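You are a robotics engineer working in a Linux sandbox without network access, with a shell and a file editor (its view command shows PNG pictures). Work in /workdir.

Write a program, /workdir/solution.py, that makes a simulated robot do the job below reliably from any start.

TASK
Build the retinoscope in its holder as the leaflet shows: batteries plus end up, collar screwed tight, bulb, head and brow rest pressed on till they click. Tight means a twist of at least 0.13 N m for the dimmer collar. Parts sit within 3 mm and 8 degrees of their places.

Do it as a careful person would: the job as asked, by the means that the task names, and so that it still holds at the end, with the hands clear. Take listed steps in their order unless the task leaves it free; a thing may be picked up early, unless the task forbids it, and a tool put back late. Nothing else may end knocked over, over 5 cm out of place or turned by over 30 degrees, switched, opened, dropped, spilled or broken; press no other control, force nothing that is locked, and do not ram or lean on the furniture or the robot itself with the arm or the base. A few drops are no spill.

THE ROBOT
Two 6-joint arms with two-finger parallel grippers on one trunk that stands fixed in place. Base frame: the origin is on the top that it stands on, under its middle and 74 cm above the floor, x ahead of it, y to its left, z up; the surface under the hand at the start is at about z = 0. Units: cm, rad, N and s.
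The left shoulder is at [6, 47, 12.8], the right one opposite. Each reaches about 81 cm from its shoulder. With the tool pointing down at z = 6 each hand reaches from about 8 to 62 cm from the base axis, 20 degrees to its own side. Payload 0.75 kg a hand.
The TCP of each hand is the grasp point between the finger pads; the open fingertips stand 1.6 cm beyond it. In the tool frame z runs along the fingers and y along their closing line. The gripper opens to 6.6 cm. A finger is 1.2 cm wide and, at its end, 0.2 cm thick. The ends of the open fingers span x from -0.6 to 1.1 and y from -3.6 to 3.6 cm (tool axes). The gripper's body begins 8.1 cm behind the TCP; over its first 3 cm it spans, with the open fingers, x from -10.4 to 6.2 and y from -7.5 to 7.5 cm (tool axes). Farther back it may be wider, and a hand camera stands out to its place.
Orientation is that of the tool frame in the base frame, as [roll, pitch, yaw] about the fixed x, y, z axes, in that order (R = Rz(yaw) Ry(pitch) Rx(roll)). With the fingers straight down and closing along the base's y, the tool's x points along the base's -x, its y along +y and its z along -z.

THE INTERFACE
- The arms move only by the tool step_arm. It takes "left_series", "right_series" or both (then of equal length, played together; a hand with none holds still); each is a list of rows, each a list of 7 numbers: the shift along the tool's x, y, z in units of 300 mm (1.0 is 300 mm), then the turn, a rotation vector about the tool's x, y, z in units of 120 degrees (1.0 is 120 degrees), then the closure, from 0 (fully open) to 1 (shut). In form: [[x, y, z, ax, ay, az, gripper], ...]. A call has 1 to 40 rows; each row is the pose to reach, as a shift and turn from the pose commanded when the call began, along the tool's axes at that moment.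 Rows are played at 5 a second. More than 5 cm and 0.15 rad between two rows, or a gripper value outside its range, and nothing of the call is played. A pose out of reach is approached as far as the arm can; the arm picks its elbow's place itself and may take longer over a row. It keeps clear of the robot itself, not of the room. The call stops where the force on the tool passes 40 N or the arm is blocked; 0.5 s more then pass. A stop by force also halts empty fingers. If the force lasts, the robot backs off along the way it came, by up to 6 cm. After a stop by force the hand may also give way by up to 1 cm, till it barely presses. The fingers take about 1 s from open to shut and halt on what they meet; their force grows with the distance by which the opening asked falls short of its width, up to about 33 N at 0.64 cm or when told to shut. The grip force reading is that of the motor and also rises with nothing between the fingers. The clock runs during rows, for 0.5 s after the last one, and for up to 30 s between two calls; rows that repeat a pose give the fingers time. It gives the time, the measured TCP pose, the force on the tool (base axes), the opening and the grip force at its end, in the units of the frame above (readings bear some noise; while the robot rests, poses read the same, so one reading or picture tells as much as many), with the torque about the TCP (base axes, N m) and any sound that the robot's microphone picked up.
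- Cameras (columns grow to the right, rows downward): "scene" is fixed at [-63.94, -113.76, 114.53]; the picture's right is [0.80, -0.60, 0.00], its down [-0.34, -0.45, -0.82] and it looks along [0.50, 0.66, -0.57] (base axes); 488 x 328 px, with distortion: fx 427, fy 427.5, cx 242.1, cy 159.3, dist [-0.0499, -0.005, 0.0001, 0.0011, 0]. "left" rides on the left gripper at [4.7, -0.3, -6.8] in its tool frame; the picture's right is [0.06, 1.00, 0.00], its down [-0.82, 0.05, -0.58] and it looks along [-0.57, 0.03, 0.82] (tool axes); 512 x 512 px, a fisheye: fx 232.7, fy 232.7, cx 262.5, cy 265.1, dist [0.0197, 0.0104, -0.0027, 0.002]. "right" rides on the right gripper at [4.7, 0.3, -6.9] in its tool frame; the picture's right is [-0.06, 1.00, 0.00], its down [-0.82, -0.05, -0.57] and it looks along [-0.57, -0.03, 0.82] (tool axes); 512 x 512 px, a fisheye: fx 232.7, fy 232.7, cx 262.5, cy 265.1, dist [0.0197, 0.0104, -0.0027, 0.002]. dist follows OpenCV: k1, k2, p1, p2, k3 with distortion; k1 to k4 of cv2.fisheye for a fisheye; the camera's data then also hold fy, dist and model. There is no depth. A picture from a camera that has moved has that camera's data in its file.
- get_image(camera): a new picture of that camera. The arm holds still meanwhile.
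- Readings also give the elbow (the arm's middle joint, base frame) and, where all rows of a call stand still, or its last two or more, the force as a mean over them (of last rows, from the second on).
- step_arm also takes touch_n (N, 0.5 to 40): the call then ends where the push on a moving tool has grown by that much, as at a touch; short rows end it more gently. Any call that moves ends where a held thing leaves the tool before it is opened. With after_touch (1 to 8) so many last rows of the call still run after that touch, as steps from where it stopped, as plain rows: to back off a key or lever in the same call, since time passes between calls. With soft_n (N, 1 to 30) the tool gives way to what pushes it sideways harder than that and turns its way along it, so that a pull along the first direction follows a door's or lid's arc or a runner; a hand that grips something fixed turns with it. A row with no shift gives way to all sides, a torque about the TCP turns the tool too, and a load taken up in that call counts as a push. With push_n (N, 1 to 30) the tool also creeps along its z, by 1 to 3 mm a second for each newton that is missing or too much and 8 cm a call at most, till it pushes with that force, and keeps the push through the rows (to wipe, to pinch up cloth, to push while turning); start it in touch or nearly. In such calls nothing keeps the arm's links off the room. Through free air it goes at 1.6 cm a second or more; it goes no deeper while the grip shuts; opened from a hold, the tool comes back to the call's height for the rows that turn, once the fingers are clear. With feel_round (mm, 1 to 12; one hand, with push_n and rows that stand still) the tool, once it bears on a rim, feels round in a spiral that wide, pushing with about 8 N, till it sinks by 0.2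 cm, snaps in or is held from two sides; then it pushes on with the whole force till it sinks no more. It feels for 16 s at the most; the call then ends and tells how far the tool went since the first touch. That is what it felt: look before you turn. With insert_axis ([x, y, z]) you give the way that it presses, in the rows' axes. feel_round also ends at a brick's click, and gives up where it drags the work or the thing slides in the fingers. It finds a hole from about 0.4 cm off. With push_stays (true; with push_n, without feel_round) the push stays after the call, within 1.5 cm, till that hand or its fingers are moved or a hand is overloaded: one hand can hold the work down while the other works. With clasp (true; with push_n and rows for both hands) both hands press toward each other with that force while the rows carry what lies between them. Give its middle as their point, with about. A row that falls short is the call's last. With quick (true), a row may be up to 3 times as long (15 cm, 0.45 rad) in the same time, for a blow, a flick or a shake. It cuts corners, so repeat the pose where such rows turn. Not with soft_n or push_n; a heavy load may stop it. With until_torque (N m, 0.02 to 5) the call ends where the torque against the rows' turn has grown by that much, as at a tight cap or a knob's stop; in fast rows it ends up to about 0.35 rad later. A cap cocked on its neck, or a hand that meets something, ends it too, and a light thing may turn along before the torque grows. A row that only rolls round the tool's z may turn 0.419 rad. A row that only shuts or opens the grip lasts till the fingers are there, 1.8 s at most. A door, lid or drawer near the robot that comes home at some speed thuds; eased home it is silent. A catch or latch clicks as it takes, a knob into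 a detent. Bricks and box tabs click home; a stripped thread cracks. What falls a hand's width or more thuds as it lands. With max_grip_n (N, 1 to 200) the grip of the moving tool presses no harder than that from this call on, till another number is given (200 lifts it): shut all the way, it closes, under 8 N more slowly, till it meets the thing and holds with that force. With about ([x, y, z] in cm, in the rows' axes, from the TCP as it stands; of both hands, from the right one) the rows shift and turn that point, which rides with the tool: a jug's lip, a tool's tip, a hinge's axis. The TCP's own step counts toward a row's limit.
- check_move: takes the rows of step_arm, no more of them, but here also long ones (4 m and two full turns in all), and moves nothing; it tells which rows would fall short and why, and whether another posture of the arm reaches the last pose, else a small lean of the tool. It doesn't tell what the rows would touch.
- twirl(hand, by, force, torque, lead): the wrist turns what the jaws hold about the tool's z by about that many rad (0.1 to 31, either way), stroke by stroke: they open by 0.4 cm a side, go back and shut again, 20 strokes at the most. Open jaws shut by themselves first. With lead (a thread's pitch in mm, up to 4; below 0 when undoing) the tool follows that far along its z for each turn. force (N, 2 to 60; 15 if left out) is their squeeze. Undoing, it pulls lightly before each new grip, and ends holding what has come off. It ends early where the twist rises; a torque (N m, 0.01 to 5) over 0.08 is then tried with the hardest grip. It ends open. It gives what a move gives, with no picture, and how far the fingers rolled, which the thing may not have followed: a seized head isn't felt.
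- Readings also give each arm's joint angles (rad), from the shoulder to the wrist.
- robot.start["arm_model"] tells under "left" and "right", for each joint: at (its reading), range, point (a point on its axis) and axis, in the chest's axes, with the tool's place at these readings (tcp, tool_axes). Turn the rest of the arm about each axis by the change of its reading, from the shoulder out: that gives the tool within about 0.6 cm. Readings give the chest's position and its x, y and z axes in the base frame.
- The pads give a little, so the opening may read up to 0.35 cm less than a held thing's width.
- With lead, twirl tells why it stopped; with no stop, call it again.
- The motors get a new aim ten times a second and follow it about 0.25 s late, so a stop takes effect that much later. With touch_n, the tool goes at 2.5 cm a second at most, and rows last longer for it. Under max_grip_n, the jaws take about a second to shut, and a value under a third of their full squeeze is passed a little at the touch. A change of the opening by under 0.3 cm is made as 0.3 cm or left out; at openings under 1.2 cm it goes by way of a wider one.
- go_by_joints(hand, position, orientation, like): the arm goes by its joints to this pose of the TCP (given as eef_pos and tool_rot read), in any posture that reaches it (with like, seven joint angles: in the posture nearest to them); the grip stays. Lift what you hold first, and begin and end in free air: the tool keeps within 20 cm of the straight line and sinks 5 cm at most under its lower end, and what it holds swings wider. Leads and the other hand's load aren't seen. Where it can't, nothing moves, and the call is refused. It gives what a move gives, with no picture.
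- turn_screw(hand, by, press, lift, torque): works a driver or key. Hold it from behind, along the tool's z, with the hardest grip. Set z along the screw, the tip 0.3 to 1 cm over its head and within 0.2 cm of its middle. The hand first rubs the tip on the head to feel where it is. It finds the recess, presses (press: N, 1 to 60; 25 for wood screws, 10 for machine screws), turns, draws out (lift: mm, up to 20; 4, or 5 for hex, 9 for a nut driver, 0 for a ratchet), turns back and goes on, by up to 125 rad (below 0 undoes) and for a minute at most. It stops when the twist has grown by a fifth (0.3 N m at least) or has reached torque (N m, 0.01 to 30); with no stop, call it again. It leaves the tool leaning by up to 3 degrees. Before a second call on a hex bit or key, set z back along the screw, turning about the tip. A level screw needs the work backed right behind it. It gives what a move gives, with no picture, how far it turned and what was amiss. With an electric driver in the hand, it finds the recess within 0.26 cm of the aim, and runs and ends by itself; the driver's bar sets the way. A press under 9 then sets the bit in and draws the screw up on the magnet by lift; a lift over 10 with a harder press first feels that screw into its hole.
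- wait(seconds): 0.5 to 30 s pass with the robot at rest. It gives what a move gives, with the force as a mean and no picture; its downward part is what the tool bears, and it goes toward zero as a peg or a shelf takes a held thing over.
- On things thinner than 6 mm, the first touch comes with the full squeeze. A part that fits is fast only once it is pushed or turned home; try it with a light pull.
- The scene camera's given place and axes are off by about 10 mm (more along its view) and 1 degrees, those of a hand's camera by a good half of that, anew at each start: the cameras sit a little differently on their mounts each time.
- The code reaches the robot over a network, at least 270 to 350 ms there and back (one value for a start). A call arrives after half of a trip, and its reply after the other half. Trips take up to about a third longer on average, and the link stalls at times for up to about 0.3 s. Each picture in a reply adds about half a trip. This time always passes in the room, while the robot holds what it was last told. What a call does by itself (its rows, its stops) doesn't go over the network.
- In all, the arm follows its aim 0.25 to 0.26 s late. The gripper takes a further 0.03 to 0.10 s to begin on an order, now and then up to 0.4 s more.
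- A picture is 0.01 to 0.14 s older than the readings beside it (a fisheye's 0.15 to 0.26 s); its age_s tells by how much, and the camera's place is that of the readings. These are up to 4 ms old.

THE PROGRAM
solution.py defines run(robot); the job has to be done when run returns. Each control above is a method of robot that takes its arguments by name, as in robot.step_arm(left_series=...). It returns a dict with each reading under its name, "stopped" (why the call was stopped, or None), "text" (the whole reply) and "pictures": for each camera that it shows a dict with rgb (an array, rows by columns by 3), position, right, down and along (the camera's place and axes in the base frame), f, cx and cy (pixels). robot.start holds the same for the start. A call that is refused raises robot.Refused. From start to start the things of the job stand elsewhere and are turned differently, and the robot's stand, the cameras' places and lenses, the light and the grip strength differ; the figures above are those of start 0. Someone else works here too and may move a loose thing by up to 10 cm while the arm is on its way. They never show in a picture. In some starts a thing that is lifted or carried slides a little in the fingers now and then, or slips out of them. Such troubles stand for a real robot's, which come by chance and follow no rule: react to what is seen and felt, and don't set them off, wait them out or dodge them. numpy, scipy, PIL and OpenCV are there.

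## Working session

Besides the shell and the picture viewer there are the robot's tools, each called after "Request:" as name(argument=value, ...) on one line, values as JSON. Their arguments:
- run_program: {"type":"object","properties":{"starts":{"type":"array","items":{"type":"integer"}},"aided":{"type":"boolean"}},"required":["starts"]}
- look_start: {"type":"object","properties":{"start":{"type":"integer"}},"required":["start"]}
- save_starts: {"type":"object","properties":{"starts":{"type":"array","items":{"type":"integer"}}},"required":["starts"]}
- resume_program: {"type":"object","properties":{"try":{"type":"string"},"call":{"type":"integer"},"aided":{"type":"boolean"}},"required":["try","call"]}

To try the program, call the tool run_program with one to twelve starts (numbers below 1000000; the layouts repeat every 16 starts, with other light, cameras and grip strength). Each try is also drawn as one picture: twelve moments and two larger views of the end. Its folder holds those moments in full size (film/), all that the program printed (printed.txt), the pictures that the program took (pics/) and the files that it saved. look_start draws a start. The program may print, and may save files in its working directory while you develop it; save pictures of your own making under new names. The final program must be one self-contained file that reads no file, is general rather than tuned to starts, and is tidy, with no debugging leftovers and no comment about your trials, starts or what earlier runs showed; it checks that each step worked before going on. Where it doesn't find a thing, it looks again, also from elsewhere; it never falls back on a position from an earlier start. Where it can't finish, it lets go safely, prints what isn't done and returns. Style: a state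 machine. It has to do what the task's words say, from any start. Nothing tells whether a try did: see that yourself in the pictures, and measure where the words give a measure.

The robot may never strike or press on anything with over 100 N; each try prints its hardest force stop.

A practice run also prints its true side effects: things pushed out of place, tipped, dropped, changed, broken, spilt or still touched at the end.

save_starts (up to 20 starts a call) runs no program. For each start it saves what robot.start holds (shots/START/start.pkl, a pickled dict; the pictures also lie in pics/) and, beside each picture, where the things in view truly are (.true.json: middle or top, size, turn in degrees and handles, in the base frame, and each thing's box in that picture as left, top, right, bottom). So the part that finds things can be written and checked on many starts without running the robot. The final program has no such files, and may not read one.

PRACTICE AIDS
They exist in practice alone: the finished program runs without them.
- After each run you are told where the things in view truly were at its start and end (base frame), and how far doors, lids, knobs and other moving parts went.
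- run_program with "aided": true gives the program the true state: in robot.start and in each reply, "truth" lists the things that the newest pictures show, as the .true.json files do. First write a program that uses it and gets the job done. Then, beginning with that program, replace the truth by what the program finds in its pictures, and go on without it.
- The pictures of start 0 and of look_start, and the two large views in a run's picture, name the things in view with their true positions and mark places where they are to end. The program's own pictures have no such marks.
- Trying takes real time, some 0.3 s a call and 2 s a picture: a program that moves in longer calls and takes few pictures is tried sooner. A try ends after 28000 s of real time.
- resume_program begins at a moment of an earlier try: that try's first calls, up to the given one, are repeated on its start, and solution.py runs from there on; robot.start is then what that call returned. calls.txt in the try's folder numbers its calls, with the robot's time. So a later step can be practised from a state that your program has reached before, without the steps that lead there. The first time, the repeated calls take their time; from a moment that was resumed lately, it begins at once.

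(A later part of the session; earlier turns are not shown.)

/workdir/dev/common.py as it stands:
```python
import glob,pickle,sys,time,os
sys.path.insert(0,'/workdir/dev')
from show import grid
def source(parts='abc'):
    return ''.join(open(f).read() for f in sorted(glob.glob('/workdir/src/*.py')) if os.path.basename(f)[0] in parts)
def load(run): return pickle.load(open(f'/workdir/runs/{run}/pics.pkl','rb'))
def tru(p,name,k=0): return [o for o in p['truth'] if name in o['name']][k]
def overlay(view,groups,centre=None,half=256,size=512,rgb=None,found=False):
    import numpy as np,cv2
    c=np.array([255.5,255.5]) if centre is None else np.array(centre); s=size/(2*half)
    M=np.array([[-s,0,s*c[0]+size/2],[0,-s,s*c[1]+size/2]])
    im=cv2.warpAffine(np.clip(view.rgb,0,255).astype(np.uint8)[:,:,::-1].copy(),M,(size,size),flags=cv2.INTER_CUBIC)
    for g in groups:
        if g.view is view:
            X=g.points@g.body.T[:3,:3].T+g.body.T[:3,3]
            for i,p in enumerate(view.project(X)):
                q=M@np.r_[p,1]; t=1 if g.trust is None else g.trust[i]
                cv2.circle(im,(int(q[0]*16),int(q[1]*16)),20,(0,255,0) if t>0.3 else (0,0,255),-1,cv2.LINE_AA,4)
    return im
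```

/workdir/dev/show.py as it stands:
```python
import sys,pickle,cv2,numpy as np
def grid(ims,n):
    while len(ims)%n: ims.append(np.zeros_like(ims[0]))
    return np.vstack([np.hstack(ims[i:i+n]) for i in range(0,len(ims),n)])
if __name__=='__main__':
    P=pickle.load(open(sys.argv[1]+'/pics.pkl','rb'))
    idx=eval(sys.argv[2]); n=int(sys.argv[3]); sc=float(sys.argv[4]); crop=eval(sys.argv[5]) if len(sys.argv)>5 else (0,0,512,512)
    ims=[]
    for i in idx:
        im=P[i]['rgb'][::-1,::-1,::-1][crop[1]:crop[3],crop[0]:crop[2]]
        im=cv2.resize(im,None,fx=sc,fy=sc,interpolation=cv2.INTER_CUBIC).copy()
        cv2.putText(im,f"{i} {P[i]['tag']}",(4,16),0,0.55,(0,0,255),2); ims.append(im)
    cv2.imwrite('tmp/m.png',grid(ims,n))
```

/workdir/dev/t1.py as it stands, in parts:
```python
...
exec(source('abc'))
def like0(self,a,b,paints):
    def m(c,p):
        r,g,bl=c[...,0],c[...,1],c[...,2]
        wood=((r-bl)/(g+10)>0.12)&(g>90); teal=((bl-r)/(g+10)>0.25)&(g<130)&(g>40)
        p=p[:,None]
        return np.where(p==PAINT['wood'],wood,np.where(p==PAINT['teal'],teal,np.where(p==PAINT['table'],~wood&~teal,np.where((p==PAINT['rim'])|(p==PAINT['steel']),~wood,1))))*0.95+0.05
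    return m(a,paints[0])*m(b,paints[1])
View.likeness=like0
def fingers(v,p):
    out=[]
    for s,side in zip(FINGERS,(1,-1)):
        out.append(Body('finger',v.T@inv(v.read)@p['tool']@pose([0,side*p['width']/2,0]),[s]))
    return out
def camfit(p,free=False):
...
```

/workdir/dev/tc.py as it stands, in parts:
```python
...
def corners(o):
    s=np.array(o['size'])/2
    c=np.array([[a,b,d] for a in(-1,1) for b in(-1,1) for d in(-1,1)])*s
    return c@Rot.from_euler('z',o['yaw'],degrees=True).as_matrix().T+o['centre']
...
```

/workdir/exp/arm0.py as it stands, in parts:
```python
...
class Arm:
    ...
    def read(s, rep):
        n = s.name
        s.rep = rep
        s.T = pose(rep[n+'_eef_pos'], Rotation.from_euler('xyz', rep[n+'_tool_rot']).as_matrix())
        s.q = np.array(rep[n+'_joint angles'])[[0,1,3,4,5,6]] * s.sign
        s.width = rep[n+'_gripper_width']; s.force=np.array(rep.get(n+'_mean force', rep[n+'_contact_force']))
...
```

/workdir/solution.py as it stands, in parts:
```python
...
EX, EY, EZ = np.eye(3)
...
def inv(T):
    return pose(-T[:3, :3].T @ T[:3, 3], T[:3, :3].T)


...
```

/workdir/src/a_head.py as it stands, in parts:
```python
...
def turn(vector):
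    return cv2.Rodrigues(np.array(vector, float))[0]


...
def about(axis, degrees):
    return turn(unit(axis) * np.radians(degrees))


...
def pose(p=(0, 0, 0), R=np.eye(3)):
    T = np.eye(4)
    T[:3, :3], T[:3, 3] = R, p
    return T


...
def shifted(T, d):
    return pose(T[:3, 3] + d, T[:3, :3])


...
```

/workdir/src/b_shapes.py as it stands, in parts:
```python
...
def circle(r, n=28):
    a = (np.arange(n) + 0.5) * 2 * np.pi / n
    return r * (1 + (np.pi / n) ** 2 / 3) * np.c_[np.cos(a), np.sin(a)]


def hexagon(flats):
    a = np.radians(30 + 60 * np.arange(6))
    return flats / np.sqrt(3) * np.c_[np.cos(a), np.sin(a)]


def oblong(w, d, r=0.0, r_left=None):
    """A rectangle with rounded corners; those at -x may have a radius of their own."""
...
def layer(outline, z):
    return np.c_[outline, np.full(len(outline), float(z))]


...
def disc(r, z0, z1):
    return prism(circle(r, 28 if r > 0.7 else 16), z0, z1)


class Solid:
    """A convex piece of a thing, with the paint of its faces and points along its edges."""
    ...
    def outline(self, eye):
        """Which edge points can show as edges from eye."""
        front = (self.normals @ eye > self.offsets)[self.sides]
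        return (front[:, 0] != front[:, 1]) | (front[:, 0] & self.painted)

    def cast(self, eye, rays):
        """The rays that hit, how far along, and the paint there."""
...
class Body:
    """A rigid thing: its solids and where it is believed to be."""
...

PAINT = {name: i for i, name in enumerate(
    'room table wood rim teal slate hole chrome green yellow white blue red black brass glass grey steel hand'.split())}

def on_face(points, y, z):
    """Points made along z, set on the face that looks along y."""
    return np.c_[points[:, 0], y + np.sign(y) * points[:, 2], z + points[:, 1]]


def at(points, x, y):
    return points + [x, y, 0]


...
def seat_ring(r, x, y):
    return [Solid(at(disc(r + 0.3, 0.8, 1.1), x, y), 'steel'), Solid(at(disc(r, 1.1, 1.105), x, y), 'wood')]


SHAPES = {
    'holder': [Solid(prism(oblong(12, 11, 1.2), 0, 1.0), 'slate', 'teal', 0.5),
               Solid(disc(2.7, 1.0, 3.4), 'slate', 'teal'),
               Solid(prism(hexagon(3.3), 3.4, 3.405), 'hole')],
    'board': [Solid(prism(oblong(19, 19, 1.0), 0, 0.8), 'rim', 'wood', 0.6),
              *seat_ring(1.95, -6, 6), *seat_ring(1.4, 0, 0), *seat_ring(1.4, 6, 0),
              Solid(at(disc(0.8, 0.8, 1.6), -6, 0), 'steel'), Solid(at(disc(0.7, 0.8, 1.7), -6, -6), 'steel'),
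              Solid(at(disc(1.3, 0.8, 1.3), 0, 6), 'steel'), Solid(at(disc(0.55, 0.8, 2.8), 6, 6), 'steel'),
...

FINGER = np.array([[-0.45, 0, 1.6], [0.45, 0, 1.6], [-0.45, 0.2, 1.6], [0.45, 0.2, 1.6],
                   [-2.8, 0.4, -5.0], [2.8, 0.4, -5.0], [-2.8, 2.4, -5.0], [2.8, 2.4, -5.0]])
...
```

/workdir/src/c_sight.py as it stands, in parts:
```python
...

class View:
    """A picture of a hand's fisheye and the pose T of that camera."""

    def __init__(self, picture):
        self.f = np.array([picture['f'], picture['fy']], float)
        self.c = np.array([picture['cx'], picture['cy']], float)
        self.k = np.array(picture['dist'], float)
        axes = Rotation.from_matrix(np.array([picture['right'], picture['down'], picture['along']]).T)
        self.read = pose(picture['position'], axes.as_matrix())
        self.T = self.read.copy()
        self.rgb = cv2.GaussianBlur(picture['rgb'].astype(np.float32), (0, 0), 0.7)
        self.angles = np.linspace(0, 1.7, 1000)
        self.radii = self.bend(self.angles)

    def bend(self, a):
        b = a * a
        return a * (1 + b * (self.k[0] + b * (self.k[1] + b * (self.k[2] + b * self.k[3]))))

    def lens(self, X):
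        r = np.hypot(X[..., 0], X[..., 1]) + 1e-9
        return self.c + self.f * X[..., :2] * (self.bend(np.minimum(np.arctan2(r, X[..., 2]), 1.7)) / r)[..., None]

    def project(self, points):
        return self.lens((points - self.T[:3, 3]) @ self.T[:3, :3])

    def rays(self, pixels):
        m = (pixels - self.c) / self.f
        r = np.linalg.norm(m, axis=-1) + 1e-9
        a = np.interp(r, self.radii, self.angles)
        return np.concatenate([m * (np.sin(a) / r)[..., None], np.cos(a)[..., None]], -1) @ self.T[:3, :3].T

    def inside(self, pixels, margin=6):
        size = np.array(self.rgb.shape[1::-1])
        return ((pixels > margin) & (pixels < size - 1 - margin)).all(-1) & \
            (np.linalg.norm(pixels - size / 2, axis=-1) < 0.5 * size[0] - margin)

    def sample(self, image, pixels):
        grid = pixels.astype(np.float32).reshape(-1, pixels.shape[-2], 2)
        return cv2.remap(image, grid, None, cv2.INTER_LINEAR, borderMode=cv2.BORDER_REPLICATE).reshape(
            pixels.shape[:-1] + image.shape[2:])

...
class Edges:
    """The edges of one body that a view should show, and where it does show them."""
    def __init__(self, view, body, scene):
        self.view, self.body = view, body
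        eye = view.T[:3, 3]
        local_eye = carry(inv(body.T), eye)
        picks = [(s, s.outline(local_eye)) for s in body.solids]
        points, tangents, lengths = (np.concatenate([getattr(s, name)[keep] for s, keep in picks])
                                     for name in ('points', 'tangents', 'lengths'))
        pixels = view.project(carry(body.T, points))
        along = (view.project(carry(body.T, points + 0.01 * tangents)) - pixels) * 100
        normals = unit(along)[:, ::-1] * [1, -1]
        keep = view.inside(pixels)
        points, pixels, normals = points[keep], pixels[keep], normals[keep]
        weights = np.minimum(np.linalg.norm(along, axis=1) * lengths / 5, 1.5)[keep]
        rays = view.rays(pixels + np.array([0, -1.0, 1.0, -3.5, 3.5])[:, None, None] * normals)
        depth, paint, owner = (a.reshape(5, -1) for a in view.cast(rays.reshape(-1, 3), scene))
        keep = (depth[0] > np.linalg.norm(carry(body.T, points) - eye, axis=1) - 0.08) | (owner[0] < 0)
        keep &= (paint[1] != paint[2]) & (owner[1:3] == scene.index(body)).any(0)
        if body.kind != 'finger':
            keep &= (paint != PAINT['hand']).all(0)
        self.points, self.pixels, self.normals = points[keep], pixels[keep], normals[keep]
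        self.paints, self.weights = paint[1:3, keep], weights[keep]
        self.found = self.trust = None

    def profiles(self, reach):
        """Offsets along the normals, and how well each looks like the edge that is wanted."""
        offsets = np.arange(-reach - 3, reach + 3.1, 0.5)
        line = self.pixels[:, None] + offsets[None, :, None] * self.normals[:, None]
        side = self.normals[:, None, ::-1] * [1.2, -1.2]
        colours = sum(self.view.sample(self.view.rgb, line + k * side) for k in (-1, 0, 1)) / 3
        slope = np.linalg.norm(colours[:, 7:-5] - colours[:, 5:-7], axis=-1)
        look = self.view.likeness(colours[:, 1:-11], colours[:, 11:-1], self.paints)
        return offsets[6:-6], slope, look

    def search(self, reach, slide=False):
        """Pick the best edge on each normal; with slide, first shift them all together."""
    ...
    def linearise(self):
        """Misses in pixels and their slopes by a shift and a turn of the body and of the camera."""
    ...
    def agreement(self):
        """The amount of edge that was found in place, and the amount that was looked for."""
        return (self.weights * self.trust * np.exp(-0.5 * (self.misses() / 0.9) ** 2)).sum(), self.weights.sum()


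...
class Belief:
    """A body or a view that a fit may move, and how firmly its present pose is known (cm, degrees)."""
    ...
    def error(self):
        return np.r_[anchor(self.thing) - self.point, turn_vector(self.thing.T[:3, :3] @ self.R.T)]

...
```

View /workdir/tmp/m.png

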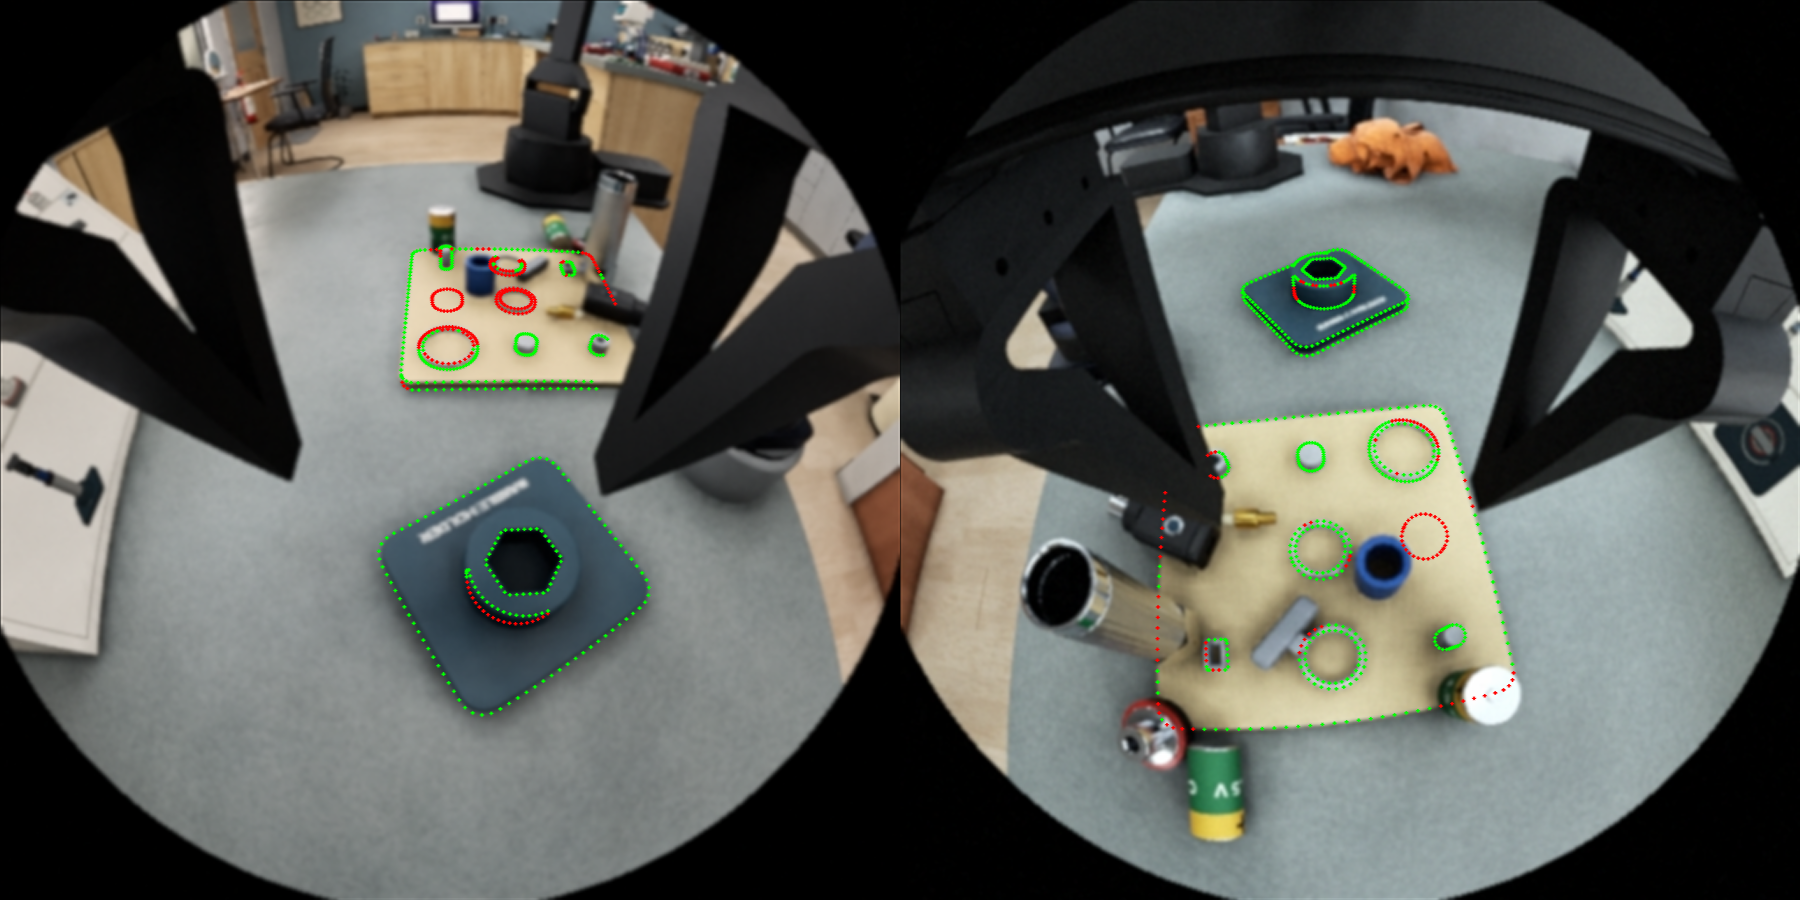

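```bash
cd /workdir; sed -i 's/Solid(at(disc(1.3, 0.8, 1.3), 0, 6), .steel.), //' src/b_shapes.py; cat > dev/shape.py <<'EOF'
"""joint refinement of solid dimensions (and lens) given fitted problems"""
import numpy as np
def refine(ns, problems, kinds, lens=False, verbose=True):
    SH=ns['SHAPES']; carry=ns['carry']
    names=[(k,i,a) for k in kinds for i in range(len(SH[k])) for a in ('hx','hy','z0','z1','x','y')]
    ix={n:i for i,n in enumerate(names)}; N=len(names)
    A=np.zeros((N,N)); b=np.zeros(N); out=[]; res=[]
    for groups,beliefs in problems:
        slot={id(x.thing):6*i for i,x in enumerate(beliefs)}; M=6*len(beliefs)+10
        H=np.zeros((M+N,M+N)); g=np.zeros(M+N)
        for x in beliefs:
            s=slot[id(x.thing)]; H[s:s+6,s:s+6]+=x.firmness; g[s:s+6]+=x.firmness@x.error()
        H[np.arange(M-10,M),np.arange(M-10,M)]+=1/np.array(([0.02,0.02,5,5,0.02] if lens==2 else [0.02,1e-6,1e-6,1e-6,1e-6] if lens else [1e-6]*5)*2)**2
        for G in groups:
            miss,Jb,Jv=G.linearise(); w=G.weights*G.trust/(1+(miss/0.6)**2); res.append(miss[G.trust>0.4])
            J=np.zeros((len(miss),M+N))
            if id(G.body) in slot: J[:,slot[id(G.body)]:slot[id(G.body)]+6]=Jb
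            if id(G.view) in slot: J[:,slot[id(G.view)]:slot[id(G.view)]+6]=Jv
            o=M-10+5*(G.view.hand=='right'); d=G.pixels-G.view.c
            J[:,o]=(d*G.normals).sum(1); J[:,o+1]=d[:,1]*G.normals[:,1]; J[:,o+2:o+4]=G.normals; J[:,o+4]=(d*G.normals).sum(1)*((d/G.view.f)**2).sum(1)
            if G.body.kind in kinds:
                L=Jb[:,:3]@G.body.T[:3,:3]
                for i,s in enumerate(G.body.solids):
                    m=(np.abs(G.points[:,None]-s.points[None]).sum(2)<1e-9).any(1)
                    lo,hi=s.corners.min(0),s.corners.max(0); u=(G.points[m]-(lo+hi)/2)/(hi-lo)*2
                    k=M+ix[(G.body.kind,i,'hx')]
                    flat=hi[2]-lo[2]<0.02
                    J[m,k]=L[m,0]*u[:,0]; J[m,k+1]=L[m,1]*u[:,1]
                    J[m,k+2]=0 if flat else L[m,2]*(1-u[:,2])/2; J[m,k+3]=L[m,2]*(1 if flat else (1+u[:,2])/2); J[m,k+4]=L[m,0]; J[m,k+5]=L[m,1]
            H+=J.T@(w[:,None]*J); g+=J.T@(w*miss)
        Hi=np.linalg.inv(H[:M,:M]); A+=H[M:,M:]-H[M:,:M]@Hi@H[:M,M:]; b+=g[M:]-H[M:,:M]@Hi@g[:M]; out.append((Hi,H[:M,M:],g[:M]))
    pri=np.array([1/0.2**2 if a in('hx','hy','z0','z1') else (1/0.1**2 if k=='board' and i else 1e8) for k,i,a in names])
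    for n in ns.get('FIXED',[]):
        if n in ix: pri[ix[n]]=1e8
    C=np.linalg.inv(A+np.diag(pri)); d=-C@b
    print('rms',np.sqrt(np.mean(np.concatenate(res)**2)).round(2),'med',np.median(abs(np.concatenate(res))).round(2))
    for k in kinds:
        for i,s in enumerate(SH[k]):
            j=ix[(k,i,'hx')]; lo,hi=s.corners.min(0),s.corners.max(0); v=np.r_[(hi-lo)[:2]/2,lo[2],hi[2],((hi+lo)/2)[:2]]
            sd=np.sqrt(np.diag(C))[j:j+6]
            print('%-9s %2d'%(k,i),' '.join('%s %.2f%+.3f%s'%(a,v[m],d[j+m],'?' if sd[m]>0.03 else ' ') for m,a in enumerate(('hx','hy','z0','z1','x','y')) if pri[j+m]<1e7))
    if lens:
        for Hi,B,g in out: print('lens',(-Hi@(g+B@d))[-10:].round(3))
EOF
cat > dev/t2.py <<'EOF'
from t1 import *
import t1, shape
probs=[]
for s in (0,1,2,4,5,6,7,8,9,11,12,13):
    P=load(f'005_start{s}'); V=[]
    for i in (0,1,3,4,5,7,8,9,10):
        v,B,G=camfit(P[i]); v.hand=P[i]['hand']
        a=sum(g.agreement()[0] for g in G)/sum(g.agreement()[1] for g in G)
        if a>0.38: V.append(v)
    bel=[Belief(v,0.6,3) for v in V]+[Belief(B[0],1e-3,1e-2),Belief(B[1],[.2,.2,1e-3],[.01,.01,1])]
    probs.append((fit(V,B,B,bel,(3,2,2)),bel))
t1.FIXED=[('board',0,'hx'),('board',0,'hy'),('board',0,'z1')]
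shape.refine(vars(t1),probs,['holder','board'],lens=int(sys.argv[1]))
EOF
python3 dev/t2.py 2
```

```text
rms 0.56 med 0.26
holder     0 hx 6.00-0.022  hy 5.50-0.022  z0 0.00+0.153  z1 1.00+0.124 
holder     1 hx 2.69+0.038  hy 2.69+0.017  z0 1.00-0.031? z1 3.40+0.091 
holder     2 hx 1.65-0.025  hy 1.91-0.029  z0 3.40+0.000? z1 3.40+0.064 
board      0 z0 0.00+0.074 
board      1 hx 2.25-0.013  hy 2.25-0.008  z0 0.80-0.020  z1 1.10+0.144? x -6.00+0.012  y 6.00-0.004 
board      2 hx 1.95+0.006  hy 1.95+0.012  z0 1.10+0.000? z1 1.10+0.101  x -6.00+0.004  y 6.00+0.010 
board      3 hx 1.70-0.020  hy 1.70-0.017  z0 0.80-0.003? z1 1.10+0.080? x 0.00-0.002  y 0.00-0.002 
board      4 hx 1.40+0.006  hy 1.40+0.003  z0 1.10+0.000? z1 1.10+0.065? x 0.00+0.002  y 0.00+0.003 
board      5 hx 1.70-0.009  hy 1.70-0.016  z0 0.80-0.029? z1 1.10+0.073? x 6.00+0.004  y 0.00-0.001 
board      6 hx 1.40-0.005  hy 1.40-0.000  z0 1.10+0.000? z1 1.10+0.071? x 6.00+0.019  y 0.00+0.006 
board      7 hx 0.80+0.006  hy 0.80-0.010  z0 0.80-0.070? z1 1.60+0.048? x -6.00+0.004  y 0.00+0.001 
board      8 hx 0.70+0.032  hy 0.70+0.041  z0 0.80+0.007? z1 1.70+0.084? x -6.00+0.006  y -6.00+0.004 
board      9 hx 0.55+0.006  hy 0.55+0.007  z0 0.80+0.004? z1 2.80-0.019? x 6.00-0.003  y 6.00-0.011 
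board     10 hx 0.80+0.009  hy 0.50+0.008  z0 0.80-0.010? z1 1.40-0.071? x 5.50-0.005  y -6.00+0.009 
lens [-1.000e-03  2.000e-03 -8.610e-01 -3.370e-01 -2.000e-03 -3.000e-03
 -2.000e-03  9.220e-01 -1.053e+00  1.000e-03]
lens [-4.000e-03  2.000e-03 -7.850e-01 -3.067e+00 -1.000e-03 -2.000e-03
 -1.000e-03  9.000e-01 -4.340e-01  1.000e-03]
lens [-0.     0.001 -0.018 -0.188 -0.003 -0.002 -0.002  0.244 -0.614  0.002]
lens [ 0.     0.001 -0.073  0.081 -0.004 -0.002 -0.002  0.262  0.551  0.001]
lens [ 0.002  0.001 -0.389  0.248 -0.006 -0.001 -0.002  0.219  0.527  0.001]
lens [-0.001  0.     0.003  0.793 -0.002 -0.    -0.002  0.644  0.783  0.002]
lens [-1.000e-03  1.000e-03  8.830e-01  1.009e+00 -1.000e-03  0.000e+00
 -1.000e-03  6.060e-01 -1.650e-01  1.000e-03]
lens [ 0.     0.     0.     0.     0.    -0.003 -0.002  0.505 -0.057  0.002]
lens [ 2.000e-03  2.000e-03  9.820e-01  1.052e+00 -3.000e-03  0.000e+00
 -2.000e-03  3.880e-01 -1.100e-01  1.000e-03]
lens [ 0.003  0.002  0.889  0.941 -0.004  0.001 -0.001  0.288 -0.345  0.   ]
lens [ 0.004  0.002  0.492 -0.347 -0.001 -0.004 -0.002  0.186  0.009  0.003]
lens [-2.000e-03 -1.000e-03  2.970e-01 -1.017e+00 -3.000e-03  0.000e+00
 -1.000e-03  5.750e-01 -8.290e-01  1.000e-03]
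```

```bash
cd /workdir; python3 - <<'EOF'
import re
s=open('src/b_shapes.py').read()
s=s.replace("at(disc(r + 0.3, 0.8, 1.1), x, y), 'steel'), Solid(at(disc(r, 1.1, 1.105), x, y), 'wood')","at(disc(r + 0.29, 0.8, 1.15), x, y), 'steel'), Solid(at(disc(r, 1.15, 1.155), x, y), 'wood')")
s=s.replace("oblong(12, 11, 1.2), 0, 1.0)","oblong(11.97, 10.97, 1.2), 0.05, 1.05)").replace("disc(2.7, 1.0, 3.4)","disc(2.72, 1.05, 3.4)").replace("hexagon(3.3)","hexagon(3.27)").replace("disc(0.7, 0.8, 1.7)","disc(0.73, 0.8, 1.7)")
open('src/b_shapes.py','w').write(s)
EOF
cat > dev/t3.py <<'EOF'
from t1 import *
NAMES={'handle':'pe handle','battery':'battery','sleeve':'sleeve','collar':'collar','bulb':'bulb','head':'head','brow rest':'brow'}
def truebodies(p):
    out=[]
    for k,n in NAMES.items():
        for o in p['truth']:
            if n in o['name']:
                b=Body(k); R=about(EZ,o['yaw'])@about(EX,o['tilt']); b.T=pose(o['centre']-R@b.middle,R); b.o=o; out.append(b)
    return out
if __name__=='__main__':
  F={n:[] for n in PAINT}
  px=np.mgrid[0:512:2,0:512:2][::-1].transpose(1,2,0).astype(float)
  for s in (0,1,2,4,5,6,7,8,9,11,12,13):
    P=load(f'005_start{s}')
    for i in (1,3,5,7,8,9,10):
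        v,B,G=camfit(P[i])
        if sum(g.agreement()[0] for g in G)/sum(g.agreement()[1] for g in G)<0.38: continue
        T=truebodies(P[i]); sc=B+T+v.blockers
        d,paint,own=v.cast(v.rays(px.reshape(-1,2)),sc); paint=paint.reshape(256,256); own=own.reshape(256,256)
        ok=v.inside(px,10)&(px[...,1]<230)
        for j,b in enumerate(sc):
            if hasattr(b,'o') and b.o['tilt']>3: ok&=~cv2.dilate((own==j).astype(np.uint8),np.ones((9,9))).astype(bool)
        im=v.rgb[::2,::2]; tab=np.median(im[ok&(paint==PAINT['table'])],0)
        c=im*150/tab; l=np.log(c+12); f=np.stack([np.log((c.mean(-1)+12)/162),l[...,0]-l[...,1],l[...,2]-l[...,1]],-1)
        for n,k in PAINT.items():
            m=cv2.erode((paint==k).astype(np.uint8),np.ones((3,3) if n not in('red','steel','rim','brass','glass') else (2,2))).astype(bool)&ok
            x=f[m]
            if len(x): F[n].append(x[np.random.permutation(len(x))[:300]])
  can=np.full((900,1800,3),255,np.uint8)
  for n,x in F.items():
    if x:
        x=np.vstack(x); q=np.percentile(x,[5,25,50,75,95],axis=0)
        print('%-7s %6d'%(n,len(x)),' | '.join(' '.join('%5.2f'%a for a in q[:,k]) for k in range(3)))
EOF
python3 dev/t3.py
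```

```text
room     20656 -2.05 -0.62 -0.07  0.13  0.28 | -0.02  0.01  0.03  0.12  0.17 | -0.15 -0.10 -0.02  0.01  0.04
table    23400 -0.25 -0.05  0.00  0.05  0.13 | -0.02 -0.01 -0.00  0.00  0.01 | -0.01 -0.00  0.00  0.00  0.01
wood     20216 -0.11  0.08  0.17  0.24  0.34 |  0.11  0.12  0.13  0.15  0.16 | -0.26 -0.23 -0.21 -0.19 -0.16
rim        682 -1.29 -1.07 -0.97 -0.88 -0.73 |  0.07  0.10  0.13  0.16  0.18 | -0.36 -0.30 -0.24 -0.18 -0.13
teal     14159 -0.90 -0.65 -0.55 -0.45 -0.06 | -0.32 -0.27 -0.23 -0.18 -0.03 |  0.05  0.13  0.14  0.16  0.18
slate     1945 -1.60 -1.28 -1.09 -0.95 -0.79 | -0.48 -0.41 -0.38 -0.35 -0.31 |  0.16  0.18  0.19  0.20  0.23
hole     10289 -2.53 -2.37 -1.88 -1.47 -1.08 | -0.26 -0.15 -0.09 -0.02  0.03 | -0.02  0.04  0.09  0.12  0.21
chrome   13715 -0.84 -0.33 -0.17  0.17  0.49 | -0.00  0.05  0.08  0.14  0.17 | -0.25 -0.19 -0.03  0.01  0.04
green     2920 -1.79 -1.51 -1.27 -0.96 -0.52 | -0.82 -0.69 -0.53 -0.32 -0.15 | -0.61 -0.52 -0.45 -0.32 -0.20
yellow     528 -1.20 -0.61 -0.45 -0.30 -0.10 |  0.25  0.29  0.33  0.35  0.39 | -1.16 -1.05 -0.98 -0.84 -0.59
white    10733 -0.10  0.22  0.36  0.45  0.53 |  0.03  0.04  0.05  0.06  0.09 | -0.03 -0.00  0.01  0.02  0.03
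blue     10337 -2.12 -1.46 -0.95 -0.52 -0.25 | -0.59 -0.44 -0.35 -0.15  0.05 |  0.05  0.38  0.48  0.56  0.75
red        830 -0.81 -0.56 -0.40 -0.26 -0.08 |  0.41  0.55  0.67  0.81  0.94 | -0.22 -0.15 -0.07 -0.04 -0.01
black     5394 -2.08 -1.54 -1.18 -0.92 -0.71 | -0.02  0.01  0.02  0.08  0.19 | -0.28 -0.08  0.04  0.05  0.07
brass      205 -0.61 -0.53 -0.43 -0.29  0.14 |  0.15  0.23  0.29  0.35  0.39 | -0.90 -0.76 -0.60 -0.45 -0.18
glass      114 -0.08  0.03  0.11  0.21  0.29 |  0.12  0.14  0.16  0.17  0.21 | -0.54 -0.42 -0.36 -0.29 -0.23
grey      1243 -0.53 -0.00  0.04  0.11  0.16 | -0.00  0.01  0.01  0.02  0.03 |  0.03  0.05  0.05  0.06  0.07
steel     7722 -0.88 -0.37 -0.04  0.17  0.28 |  0.01  0.03  0.04  0.06  0.11 | -0.12 -0.04 -0.00  0.02  0.04
```

```bash
cd /workdir; python3 - <<'EOF'
s=open('src/b_shapes.py').read()
a=s.index("PAINT = {name"); b=s.index("def on_face")
s=s[:a]+'''# The span of each paint in log brightness, log red/green and log blue/green, against the table's colour.
COLOURS = {
    'room': [(-3.0, 1.0), (-2.0, 2.0), (-2.0, 2.0)],
    'table': [(-0.9, 0.3), (-0.025, 0.015), (-0.02, 0.015)],
    'wood': [(-0.7, 0.45), (0.10, 0.2), (-0.33, -0.16)],
    'rim': [(-1.5, -0.4), (0.05, 0.2), (-0.38, -0.1)],
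    'teal': [(-1.1, -0.2), (-0.4, -0.14), (0.10, 0.22)],
    'slate': [(-1.8, -0.7), (-0.5, -0.25), (0.13, 0.25)],
    'hole': [(-3.0, -1.1), (-0.35, 0.1), (-0.1, 0.3)],
    'chrome': [(-2.2, 0.7), (-0.02, 0.17), (-0.26, 0.08)],
    'green': [(-2.0, -0.1), (-0.9, -0.25), (-0.65, -0.15)],
    'yellow': [(-1.2, 0.3), (0.18, 0.42), (-1.4, -0.55)],
    'white': [(-0.5, 0.7), (0.02, 0.09), (-0.04, 0.04)],
    'blue': [(-2.0, 0.0), (-0.7, -0.15), (0.35, 0.85)],
    'red': [(-1.4, 0.0), (0.42, 1.2), (-0.25, 0.05)],
    'black': [(-2.7, -0.75), (-0.02, 0.09), (-0.08, 0.08)],
    'brass': [(-1.2, 0.35), (0.16, 0.42), (-1.1, -0.45)],
    'glass': [(-0.3, 0.4), (0.05, 0.15), (-0.25, -0.05)],
    'grey': [(-0.9, 0.25), (0.0, 0.04), (0.035, 0.09)],
    'steel': [(-0.9, 0.4), (0.01, 0.06), (-0.02, 0.05)],
    'hand': [(-3.0, -0.8), (-0.1, 0.15), (-0.15, 0.15)],
}
PAINT = {name: i for i, name in enumerate(COLOURS)}
SPANS = np.array(list(COLOURS.values()), np.float32)


'''+s[b:]
open('src/b_shapes.py','w').write(s)
s=open('src/c_sight.py').read()
s=s.replace('''class View:
''','''def tones(rgb):
    logs = np.log(np.maximum(rgb, 0) + 12)
    return np.stack([np.log((rgb.mean(-1) + 12) / 162), logs[..., 0] - logs[..., 1], logs[..., 2] - logs[..., 1]], -1)


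def match(tone, spans, slack):
    """From 0 to 1, how well tones lie within a paint's spans."""
    beyond = np.maximum(np.maximum(spans[..., 0] - tone, tone - spans[..., 1]), 0) / np.float32(slack)
    return np.exp(-0.5 * (beyond * beyond).sum(-1))


class View:
''')
s=s.replace('''        self.radii = self.bend(self.angles)
''','''        self.radii = self.bend(self.angles)
        self.blockers = []
        self.balance()

    def balance(self):
        """Scale the colours so that the table is a middle grey."""
        spots = np.mgrid[0:40:0.7, -38:38:0.7, 0:1].reshape(3, -1).T
        pixels = self.project(spots)
        colours = self.sample(self.rgb, pixels[self.inside(pixels)][None])[0]
        tone = tones(colours)
        plain = (tone[:, 0] > -0.9) & (abs(tone[:, 1] + 0.05) < 0.1) & (abs(tone[:, 2]) < 0.085)
        if plain.sum() > 30:
            self.rgb *= 150 / np.median(colours[plain], axis=0)
''')
s=s.replace('''        self.paints, self.weights = paint[1:3, keep], weights[keep]
''','''        self.paints, self.weights = paint[1:3, keep], weights[keep]
        self.own = owner[1:3, keep] == scene.index(body)
''')
s=s.replace('''        look = self.view.likeness(colours[:, 1:-11], colours[:, 11:-1], self.paints)
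''','''        tone, look = tones(colours), 1.0
        for paints, own, part in zip(self.paints, self.own, (tone[:, 1:-11], tone[:, 11:-1])):
            floor = np.where(own, 0.05, 0.3)[:, None]
            look = look * (floor + (1 - floor) * match(part, SPANS[paints][:, None], (0.3, 0.08, 0.09)))
''')
open('src/c_sight.py','w').write(s)
s=open('dev/t1.py').read()
a=s.index('def like0'); b=s.index('def fingers'); open('dev/t1.py','w').write(s[:a]+s[b:])
EOF
cat > dev/t4.py <<'EOF'
from t1 import *
from scipy.optimize import least_squares
# finger silhouettes: parameters of the hull + a mount per hand
def hull(x):
    t0,t1_,th,b0,b1,yi,yo=x
    return np.array([[t0,0,1.6],[t1_,0,1.6],[t0,th,1.6],[t1_,th,1.6],[b0,yi,-3],[b1,yi,-3],[b0,yo,-3],[b1,yo,-3]])
sets=[load('006_start8')[:6]]
for s in (0,1,2,4,5,6,7,8,9,11,12,13):
    P=load(f'005_start{s}'); sets+=[[P[i] for i in (0,1,2,3)],[P[i] for i in (4,6,7,8,9)]]
x=np.array([-0.45,0.45,0.2,-2.1,2.1,0.3,1.8]); M=np.zeros((len(sets),6))
views=[[View(p) for p in S] for S in sets]
NOM={}
for S,V in zip(sets,views):
    NOM.setdefault(S[0]['hand'],[]).extend(inv(p['tool'])@v.read for p,v in zip(S,V))
NOM={h:pose(np.mean([T[:3,3] for T in L],0),Rotation.from_matrix([T[:3,:3] for T in L]).mean().as_matrix()) for h,L in NOM.items()}
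def mount(k,m): N=NOM[sets[k][0]['hand']]; return pose(N[:3,3]+m[:3],turn(m[3:])@N[:3,:3])
for it,reach in enumerate((30,20,12,6,4,3,2)):
    H=hull(x); sol=[Solid(H*[1,sd,1],'hand',spacing=0.15) for sd in(1,-1)]; obs=[]; keepG=[]
    for k,(S,V) in enumerate(zip(sets,views)):
        for p,v in zip(S,V):
            v.T=shifted(mount(k,M[k]),[0,0,100]); B=[Body('finger',pose([0,sd*p['width']/2,100]),[s]) for s,sd in zip(sol,(1,-1))]
            for b,sd in zip(B,(1,-1)):
                g=Edges(v,b,B); g.paints=np.where(g.own,PAINT['hand'],PAINT['room']); g.search(reach,reach>4); keepG.append(g)
                m=(g.points[:,2]>-2.9)&(g.trust>0.4); Q=g.points[m]*[1,sd,1]
                t=(1.6-Q[:,2])/4.6; lo=x[0]*(1-t)+x[3]*t; hi=x[1]*(1-t)+x[4]*t; yl=x[5]*t; yh=x[2]*(1-t)+x[6]*t
                obs.append((k,v,sd,p['width'],t,(Q[:,0]-lo)/(hi-lo),(Q[:,1]-yl)/(yh-yl),g.found[m],g.normals[m]))
    def res(z):
        x,M=z[:7],z[7:].reshape(-1,6); out=[(M/[.5,.5,.5,.01,.01,.01]).ravel(),[(x[2]-0.2)*30]]; Ts=[mount(k,m) for k,m in enumerate(M)]
        for k,v,sd,w,t,a,b,found,n in obs:
            Q=np.c_[(1-a)*(x[0]*(1-t)+x[3]*t)+a*(x[1]*(1-t)+x[4]*t),sd*(w/2+(1-b)*x[5]*t+b*(x[2]*(1-t)+x[6]*t)),1.6-4.6*t]
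            out.append(((v.lens((Q-Ts[k][:3,3])@Ts[k][:3,:3])-found)*n).sum(1)*0.5)
        return np.concatenate(out)
    z=np.r_[x,M.ravel()]
    for _ in range(3):
        r=res(z); J=np.stack([(res(z+1e-4*e)-r)/1e-4 for e in np.eye(len(z))],1); w=1/(1+(r/(reach/6))**2); w[:M.size+1]=1
        z=z-np.linalg.solve(J.T@(w[:,None]*J),J.T@(w*r))
    x,M=z[:7],z[7:].reshape(-1,6); print(x.round(2),np.median(abs(r[M.size:]))*2)
print(np.c_[M[:,:3],np.degrees(M[:,3:])].round(2)[:9]); print('mean',M.mean(0).round(3),'sd',M.std(0).round(3))
for h,N in NOM.items(): print(h,N[:3,3].round(2))
cv2.imwrite('tmp/m.png',grid([overlay(v,keepG,(255,230),170,600) for v in (views[0][0],views[0][3],views[0][5],views[4][0],views[3][1],views[8][1])],3))
EOF
time python3 dev/t4.py
```

```text
[-0.18  0.87  0.12 -1.65  1.93  0.34  1.99] 0.5557722526469915
[-0.17  0.85  0.06 -1.54  1.82  0.3   1.94] 0.16008255475149846
[-0.18  0.85  0.05 -1.53  1.82  0.3   1.94] 0.1407669233424501
[-0.18  0.85  0.05 -1.52  1.81  0.29  1.94] 0.13457925287348488
[-0.18  0.84  0.05 -1.52  1.81  0.29  1.94] 0.1311244950642589
[-0.17  0.84  0.05 -1.52  1.81  0.29  1.94] 0.12968483909725742
[-0.17  0.84  0.06 -1.52  1.82  0.29  1.94] 0.12629797462467066
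[[-0.06 -0.2  -1.2   0.29  0.04 -0.21]
 [ 0.22  0.13  0.02 -0.56  0.33  0.29]
 [ 0.76 -0.44 -0.74  0.14  0.05 -0.46]
 [-0.09  0.21  0.94 -0.12  0.23  0.35]
 [ 0.12  0.26 -1.06 -0.15 -0.34 -0.16]
 [ 0.6   0.11 -0.01 -0.13  0.86  0.16]
 [ 0.12 -0.42  0.2  -0.41  0.02 -0.16]
 [-0.71 -0.55  1.24  0.28 -0.03  0.28]
 [-0.5  -0.01  0.95 -0.01 -0.14 -0.1 ]]
mean [-0.    -0.028 -0.091 -0.    -0.    -0.001] sd [0.399 0.272 0.697 0.005 0.006 0.005]
left [ 4.71 -0.28 -6.82]
right [ 4.71  0.28 -6.76]
real	0m43.283s
user	0m46.697s
sys	0m0.484s
```

View /workdir/tmp/m.png

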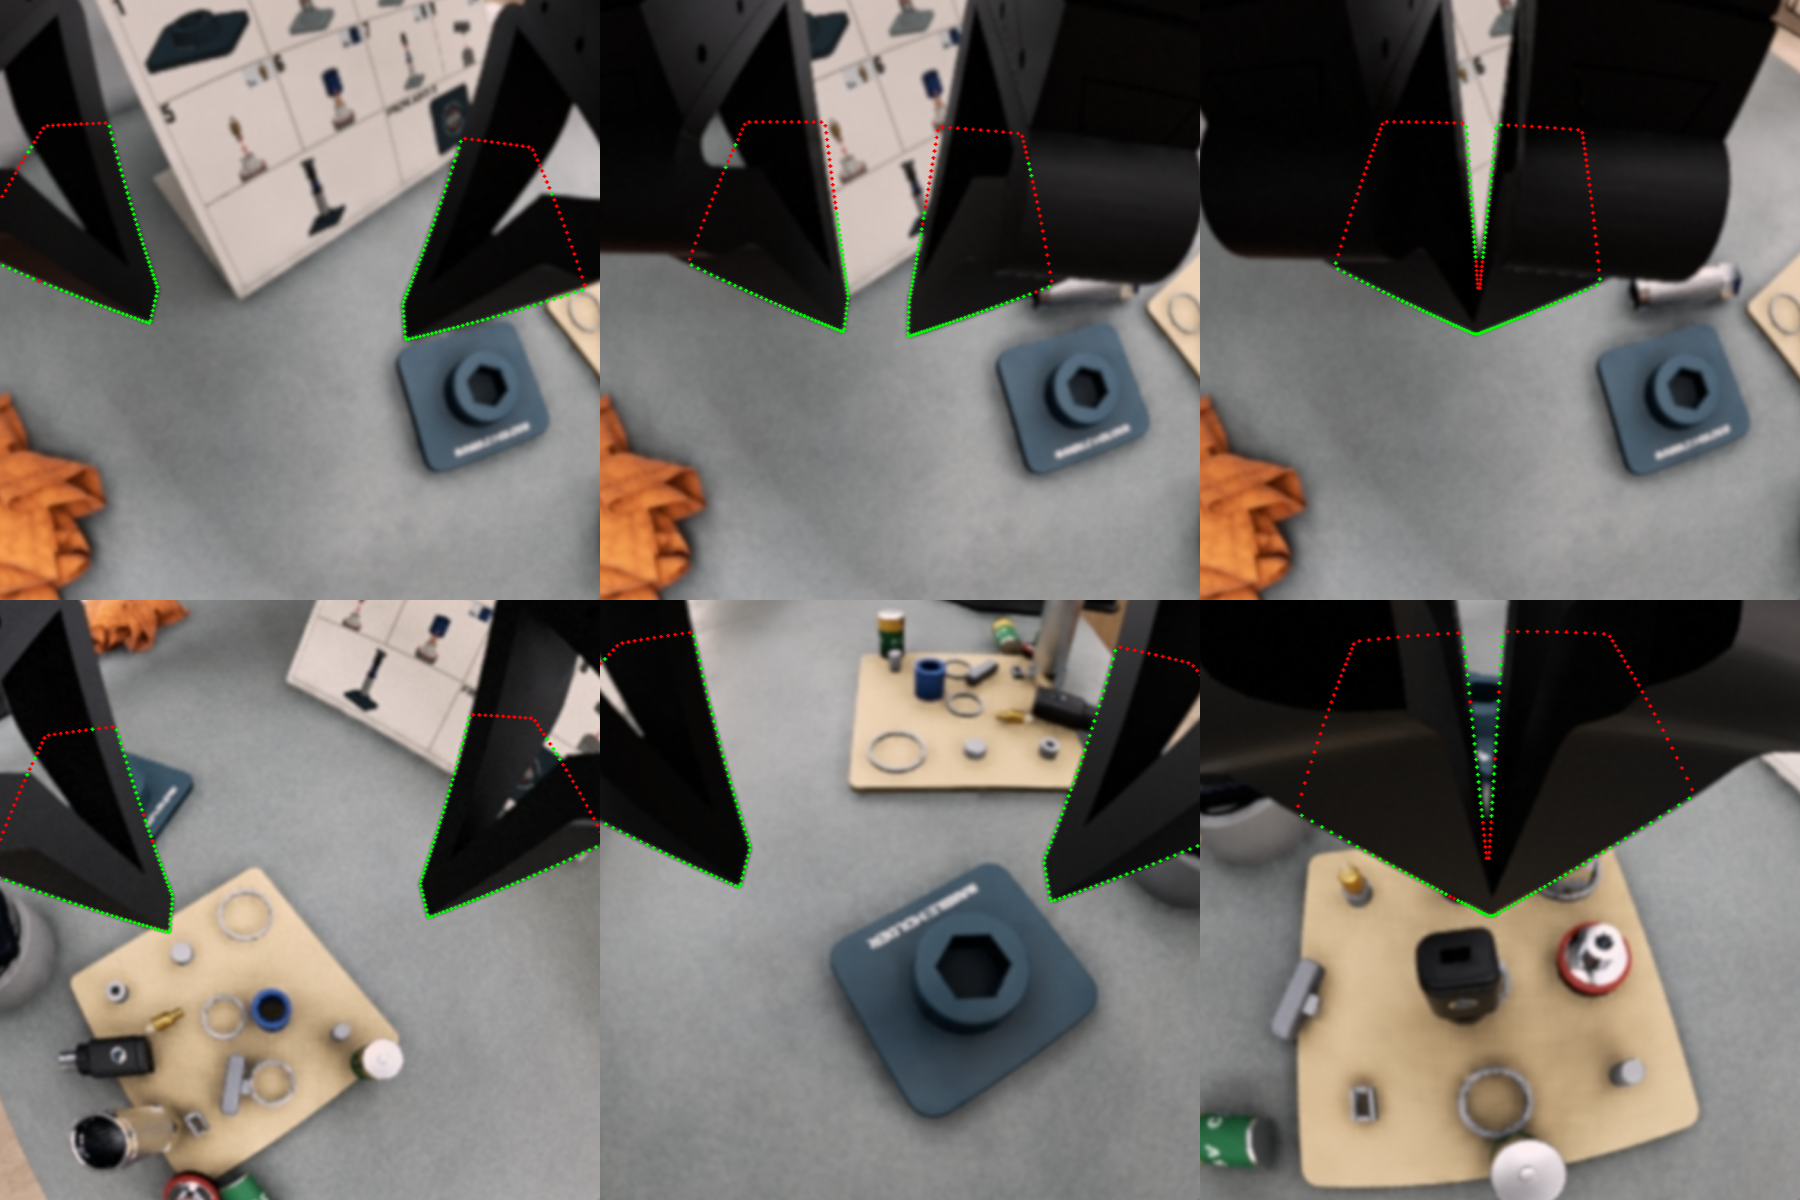

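```bash
cd /workdir; python3 - <<'EOF'
s=open('src/b_shapes.py').read()
a=s.index("FINGER = np.array")
s=s[:a]+'''
def block(x, y, z):
    return np.array([[a, b, c] for a in x for b in y for c in z], float)


# In the tool frame; a finger's y counts from its pad.
FINGER_TIP = np.vstack([block((-0.17, 0.84), (0, 0.06), (1.6,)), block((-1.52, 1.82), (0.29, 1.94), (-3,))])
FINGER_ROOT = np.vstack([FINGER_TIP[4:], block((-2.3, 2.4), (0.35, 2.8), (-4.8,)), block((-2.3, 2.4), (0.35, 3.0), (-8.1,))])
FINGERS = {side: [Solid(FINGER_TIP * [1, side, 1], 'hand', spacing=0.15), Solid(FINGER_ROOT * [1, side, 1], 'hand')]
           for side in (1, -1)}
PALM = [Solid(block((-2.4, 2.4), (-7.5, 7.5), (-11.5, -8.1)), 'hand'),
        Solid(block((-3.2, 3.2), (-3.6, 3.6), (-23.0, -11.5)), 'hand'),
        Solid(np.vstack([block((-10.4, -6.5), (-2.3, 2.3), (-13.0, -10.3)), block((-8.2,), (-2.3, 2.3), (-8.6,)),
                         block((-3.0,), (-2.3, 2.3), (-14.5, -12.0))]), 'hand')]
LENS_BLOCK = Solid(block((2.4, 6.2), (-1.2, 1.2), (-9.5, -6.8)), 'hand')
SHAPES['mast'] = [Solid(disc(4.5, 0, 5.0), 'hand'),
                  Solid(np.vstack([layer(circle(3.5, 12), 5.0), layer(circle(3.5, 12), 11.0)]), 'hand'),
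                  Solid(np.vstack([layer(circle(1.8, 12), 10.0), at(layer(circle(1.8, 12), 60.0), -18, 0)]), 'hand')]
'''
open('src/b_shapes.py','w').write(s)
s=open('dev/t1.py').read()
s=s.replace("""for s,side in zip(FINGERS,(1,-1)):""","for side,s in FINGERS.items():").replace(",0]),[s]))",",0]),s))")
open('dev/t1.py','w').write(s)
EOF
cat >> dev/common.py <<'EOF'
def wire(im,view,bodies,centre=None,half=256,size=512,col=(0,255,255)):
    import numpy as np,cv2
    c=np.array([255.5,255.5]) if centre is None else np.array(centre); s=size/(2*half)
    M=np.array([[-s,0,s*c[0]+size/2],[0,-s,s*c[1]+size/2]])
    for b in bodies:
        eye=(view.T[:3,3]-b.T[:3,3])@b.T[:3,:3]
        for so in b.solids:
            for p in view.project(so.points[so.outline(eye)]@b.T[:3,:3].T+b.T[:3,3]):
                q=M@np.r_[p,1]; cv2.circle(im,(int(q[0]*16),int(q[1]*16)),12,col,-1,cv2.LINE_AA,4)
    return im
EOF
cat > dev/t5.py <<'EOF'
from t1 import *
P=load('006_start8'); ims=[]
mast=Body('mast',pose())
for i,c,h in ((6,(255,330),130),(8,(255,330),130),(12,(255,400),110)):
    p=P[i]; v,B,G=camfit(p); T=p['other']; w=p['other_width']
    H=[Body('hand',T,PALM+[LENS_BLOCK])]+[Body('f',T@pose([0,sd*w/2,0]),s) for sd,s in FINGERS.items()]
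    ims.append(wire(overlay(v,[],c,h,600),v,H,c,h,600))
for run,i in (('005_start1',4),('005_start2',10),('005_start2',1)):
    v,B,G=camfit(load(run)[i]); ims.append(wire(overlay(v,[],size=600),v,[mast]+v.blockers,size=600))
cv2.imwrite('tmp/m.png',grid(ims,3))
EOF
python3 dev/t5.py
```

```text
(no output)
```

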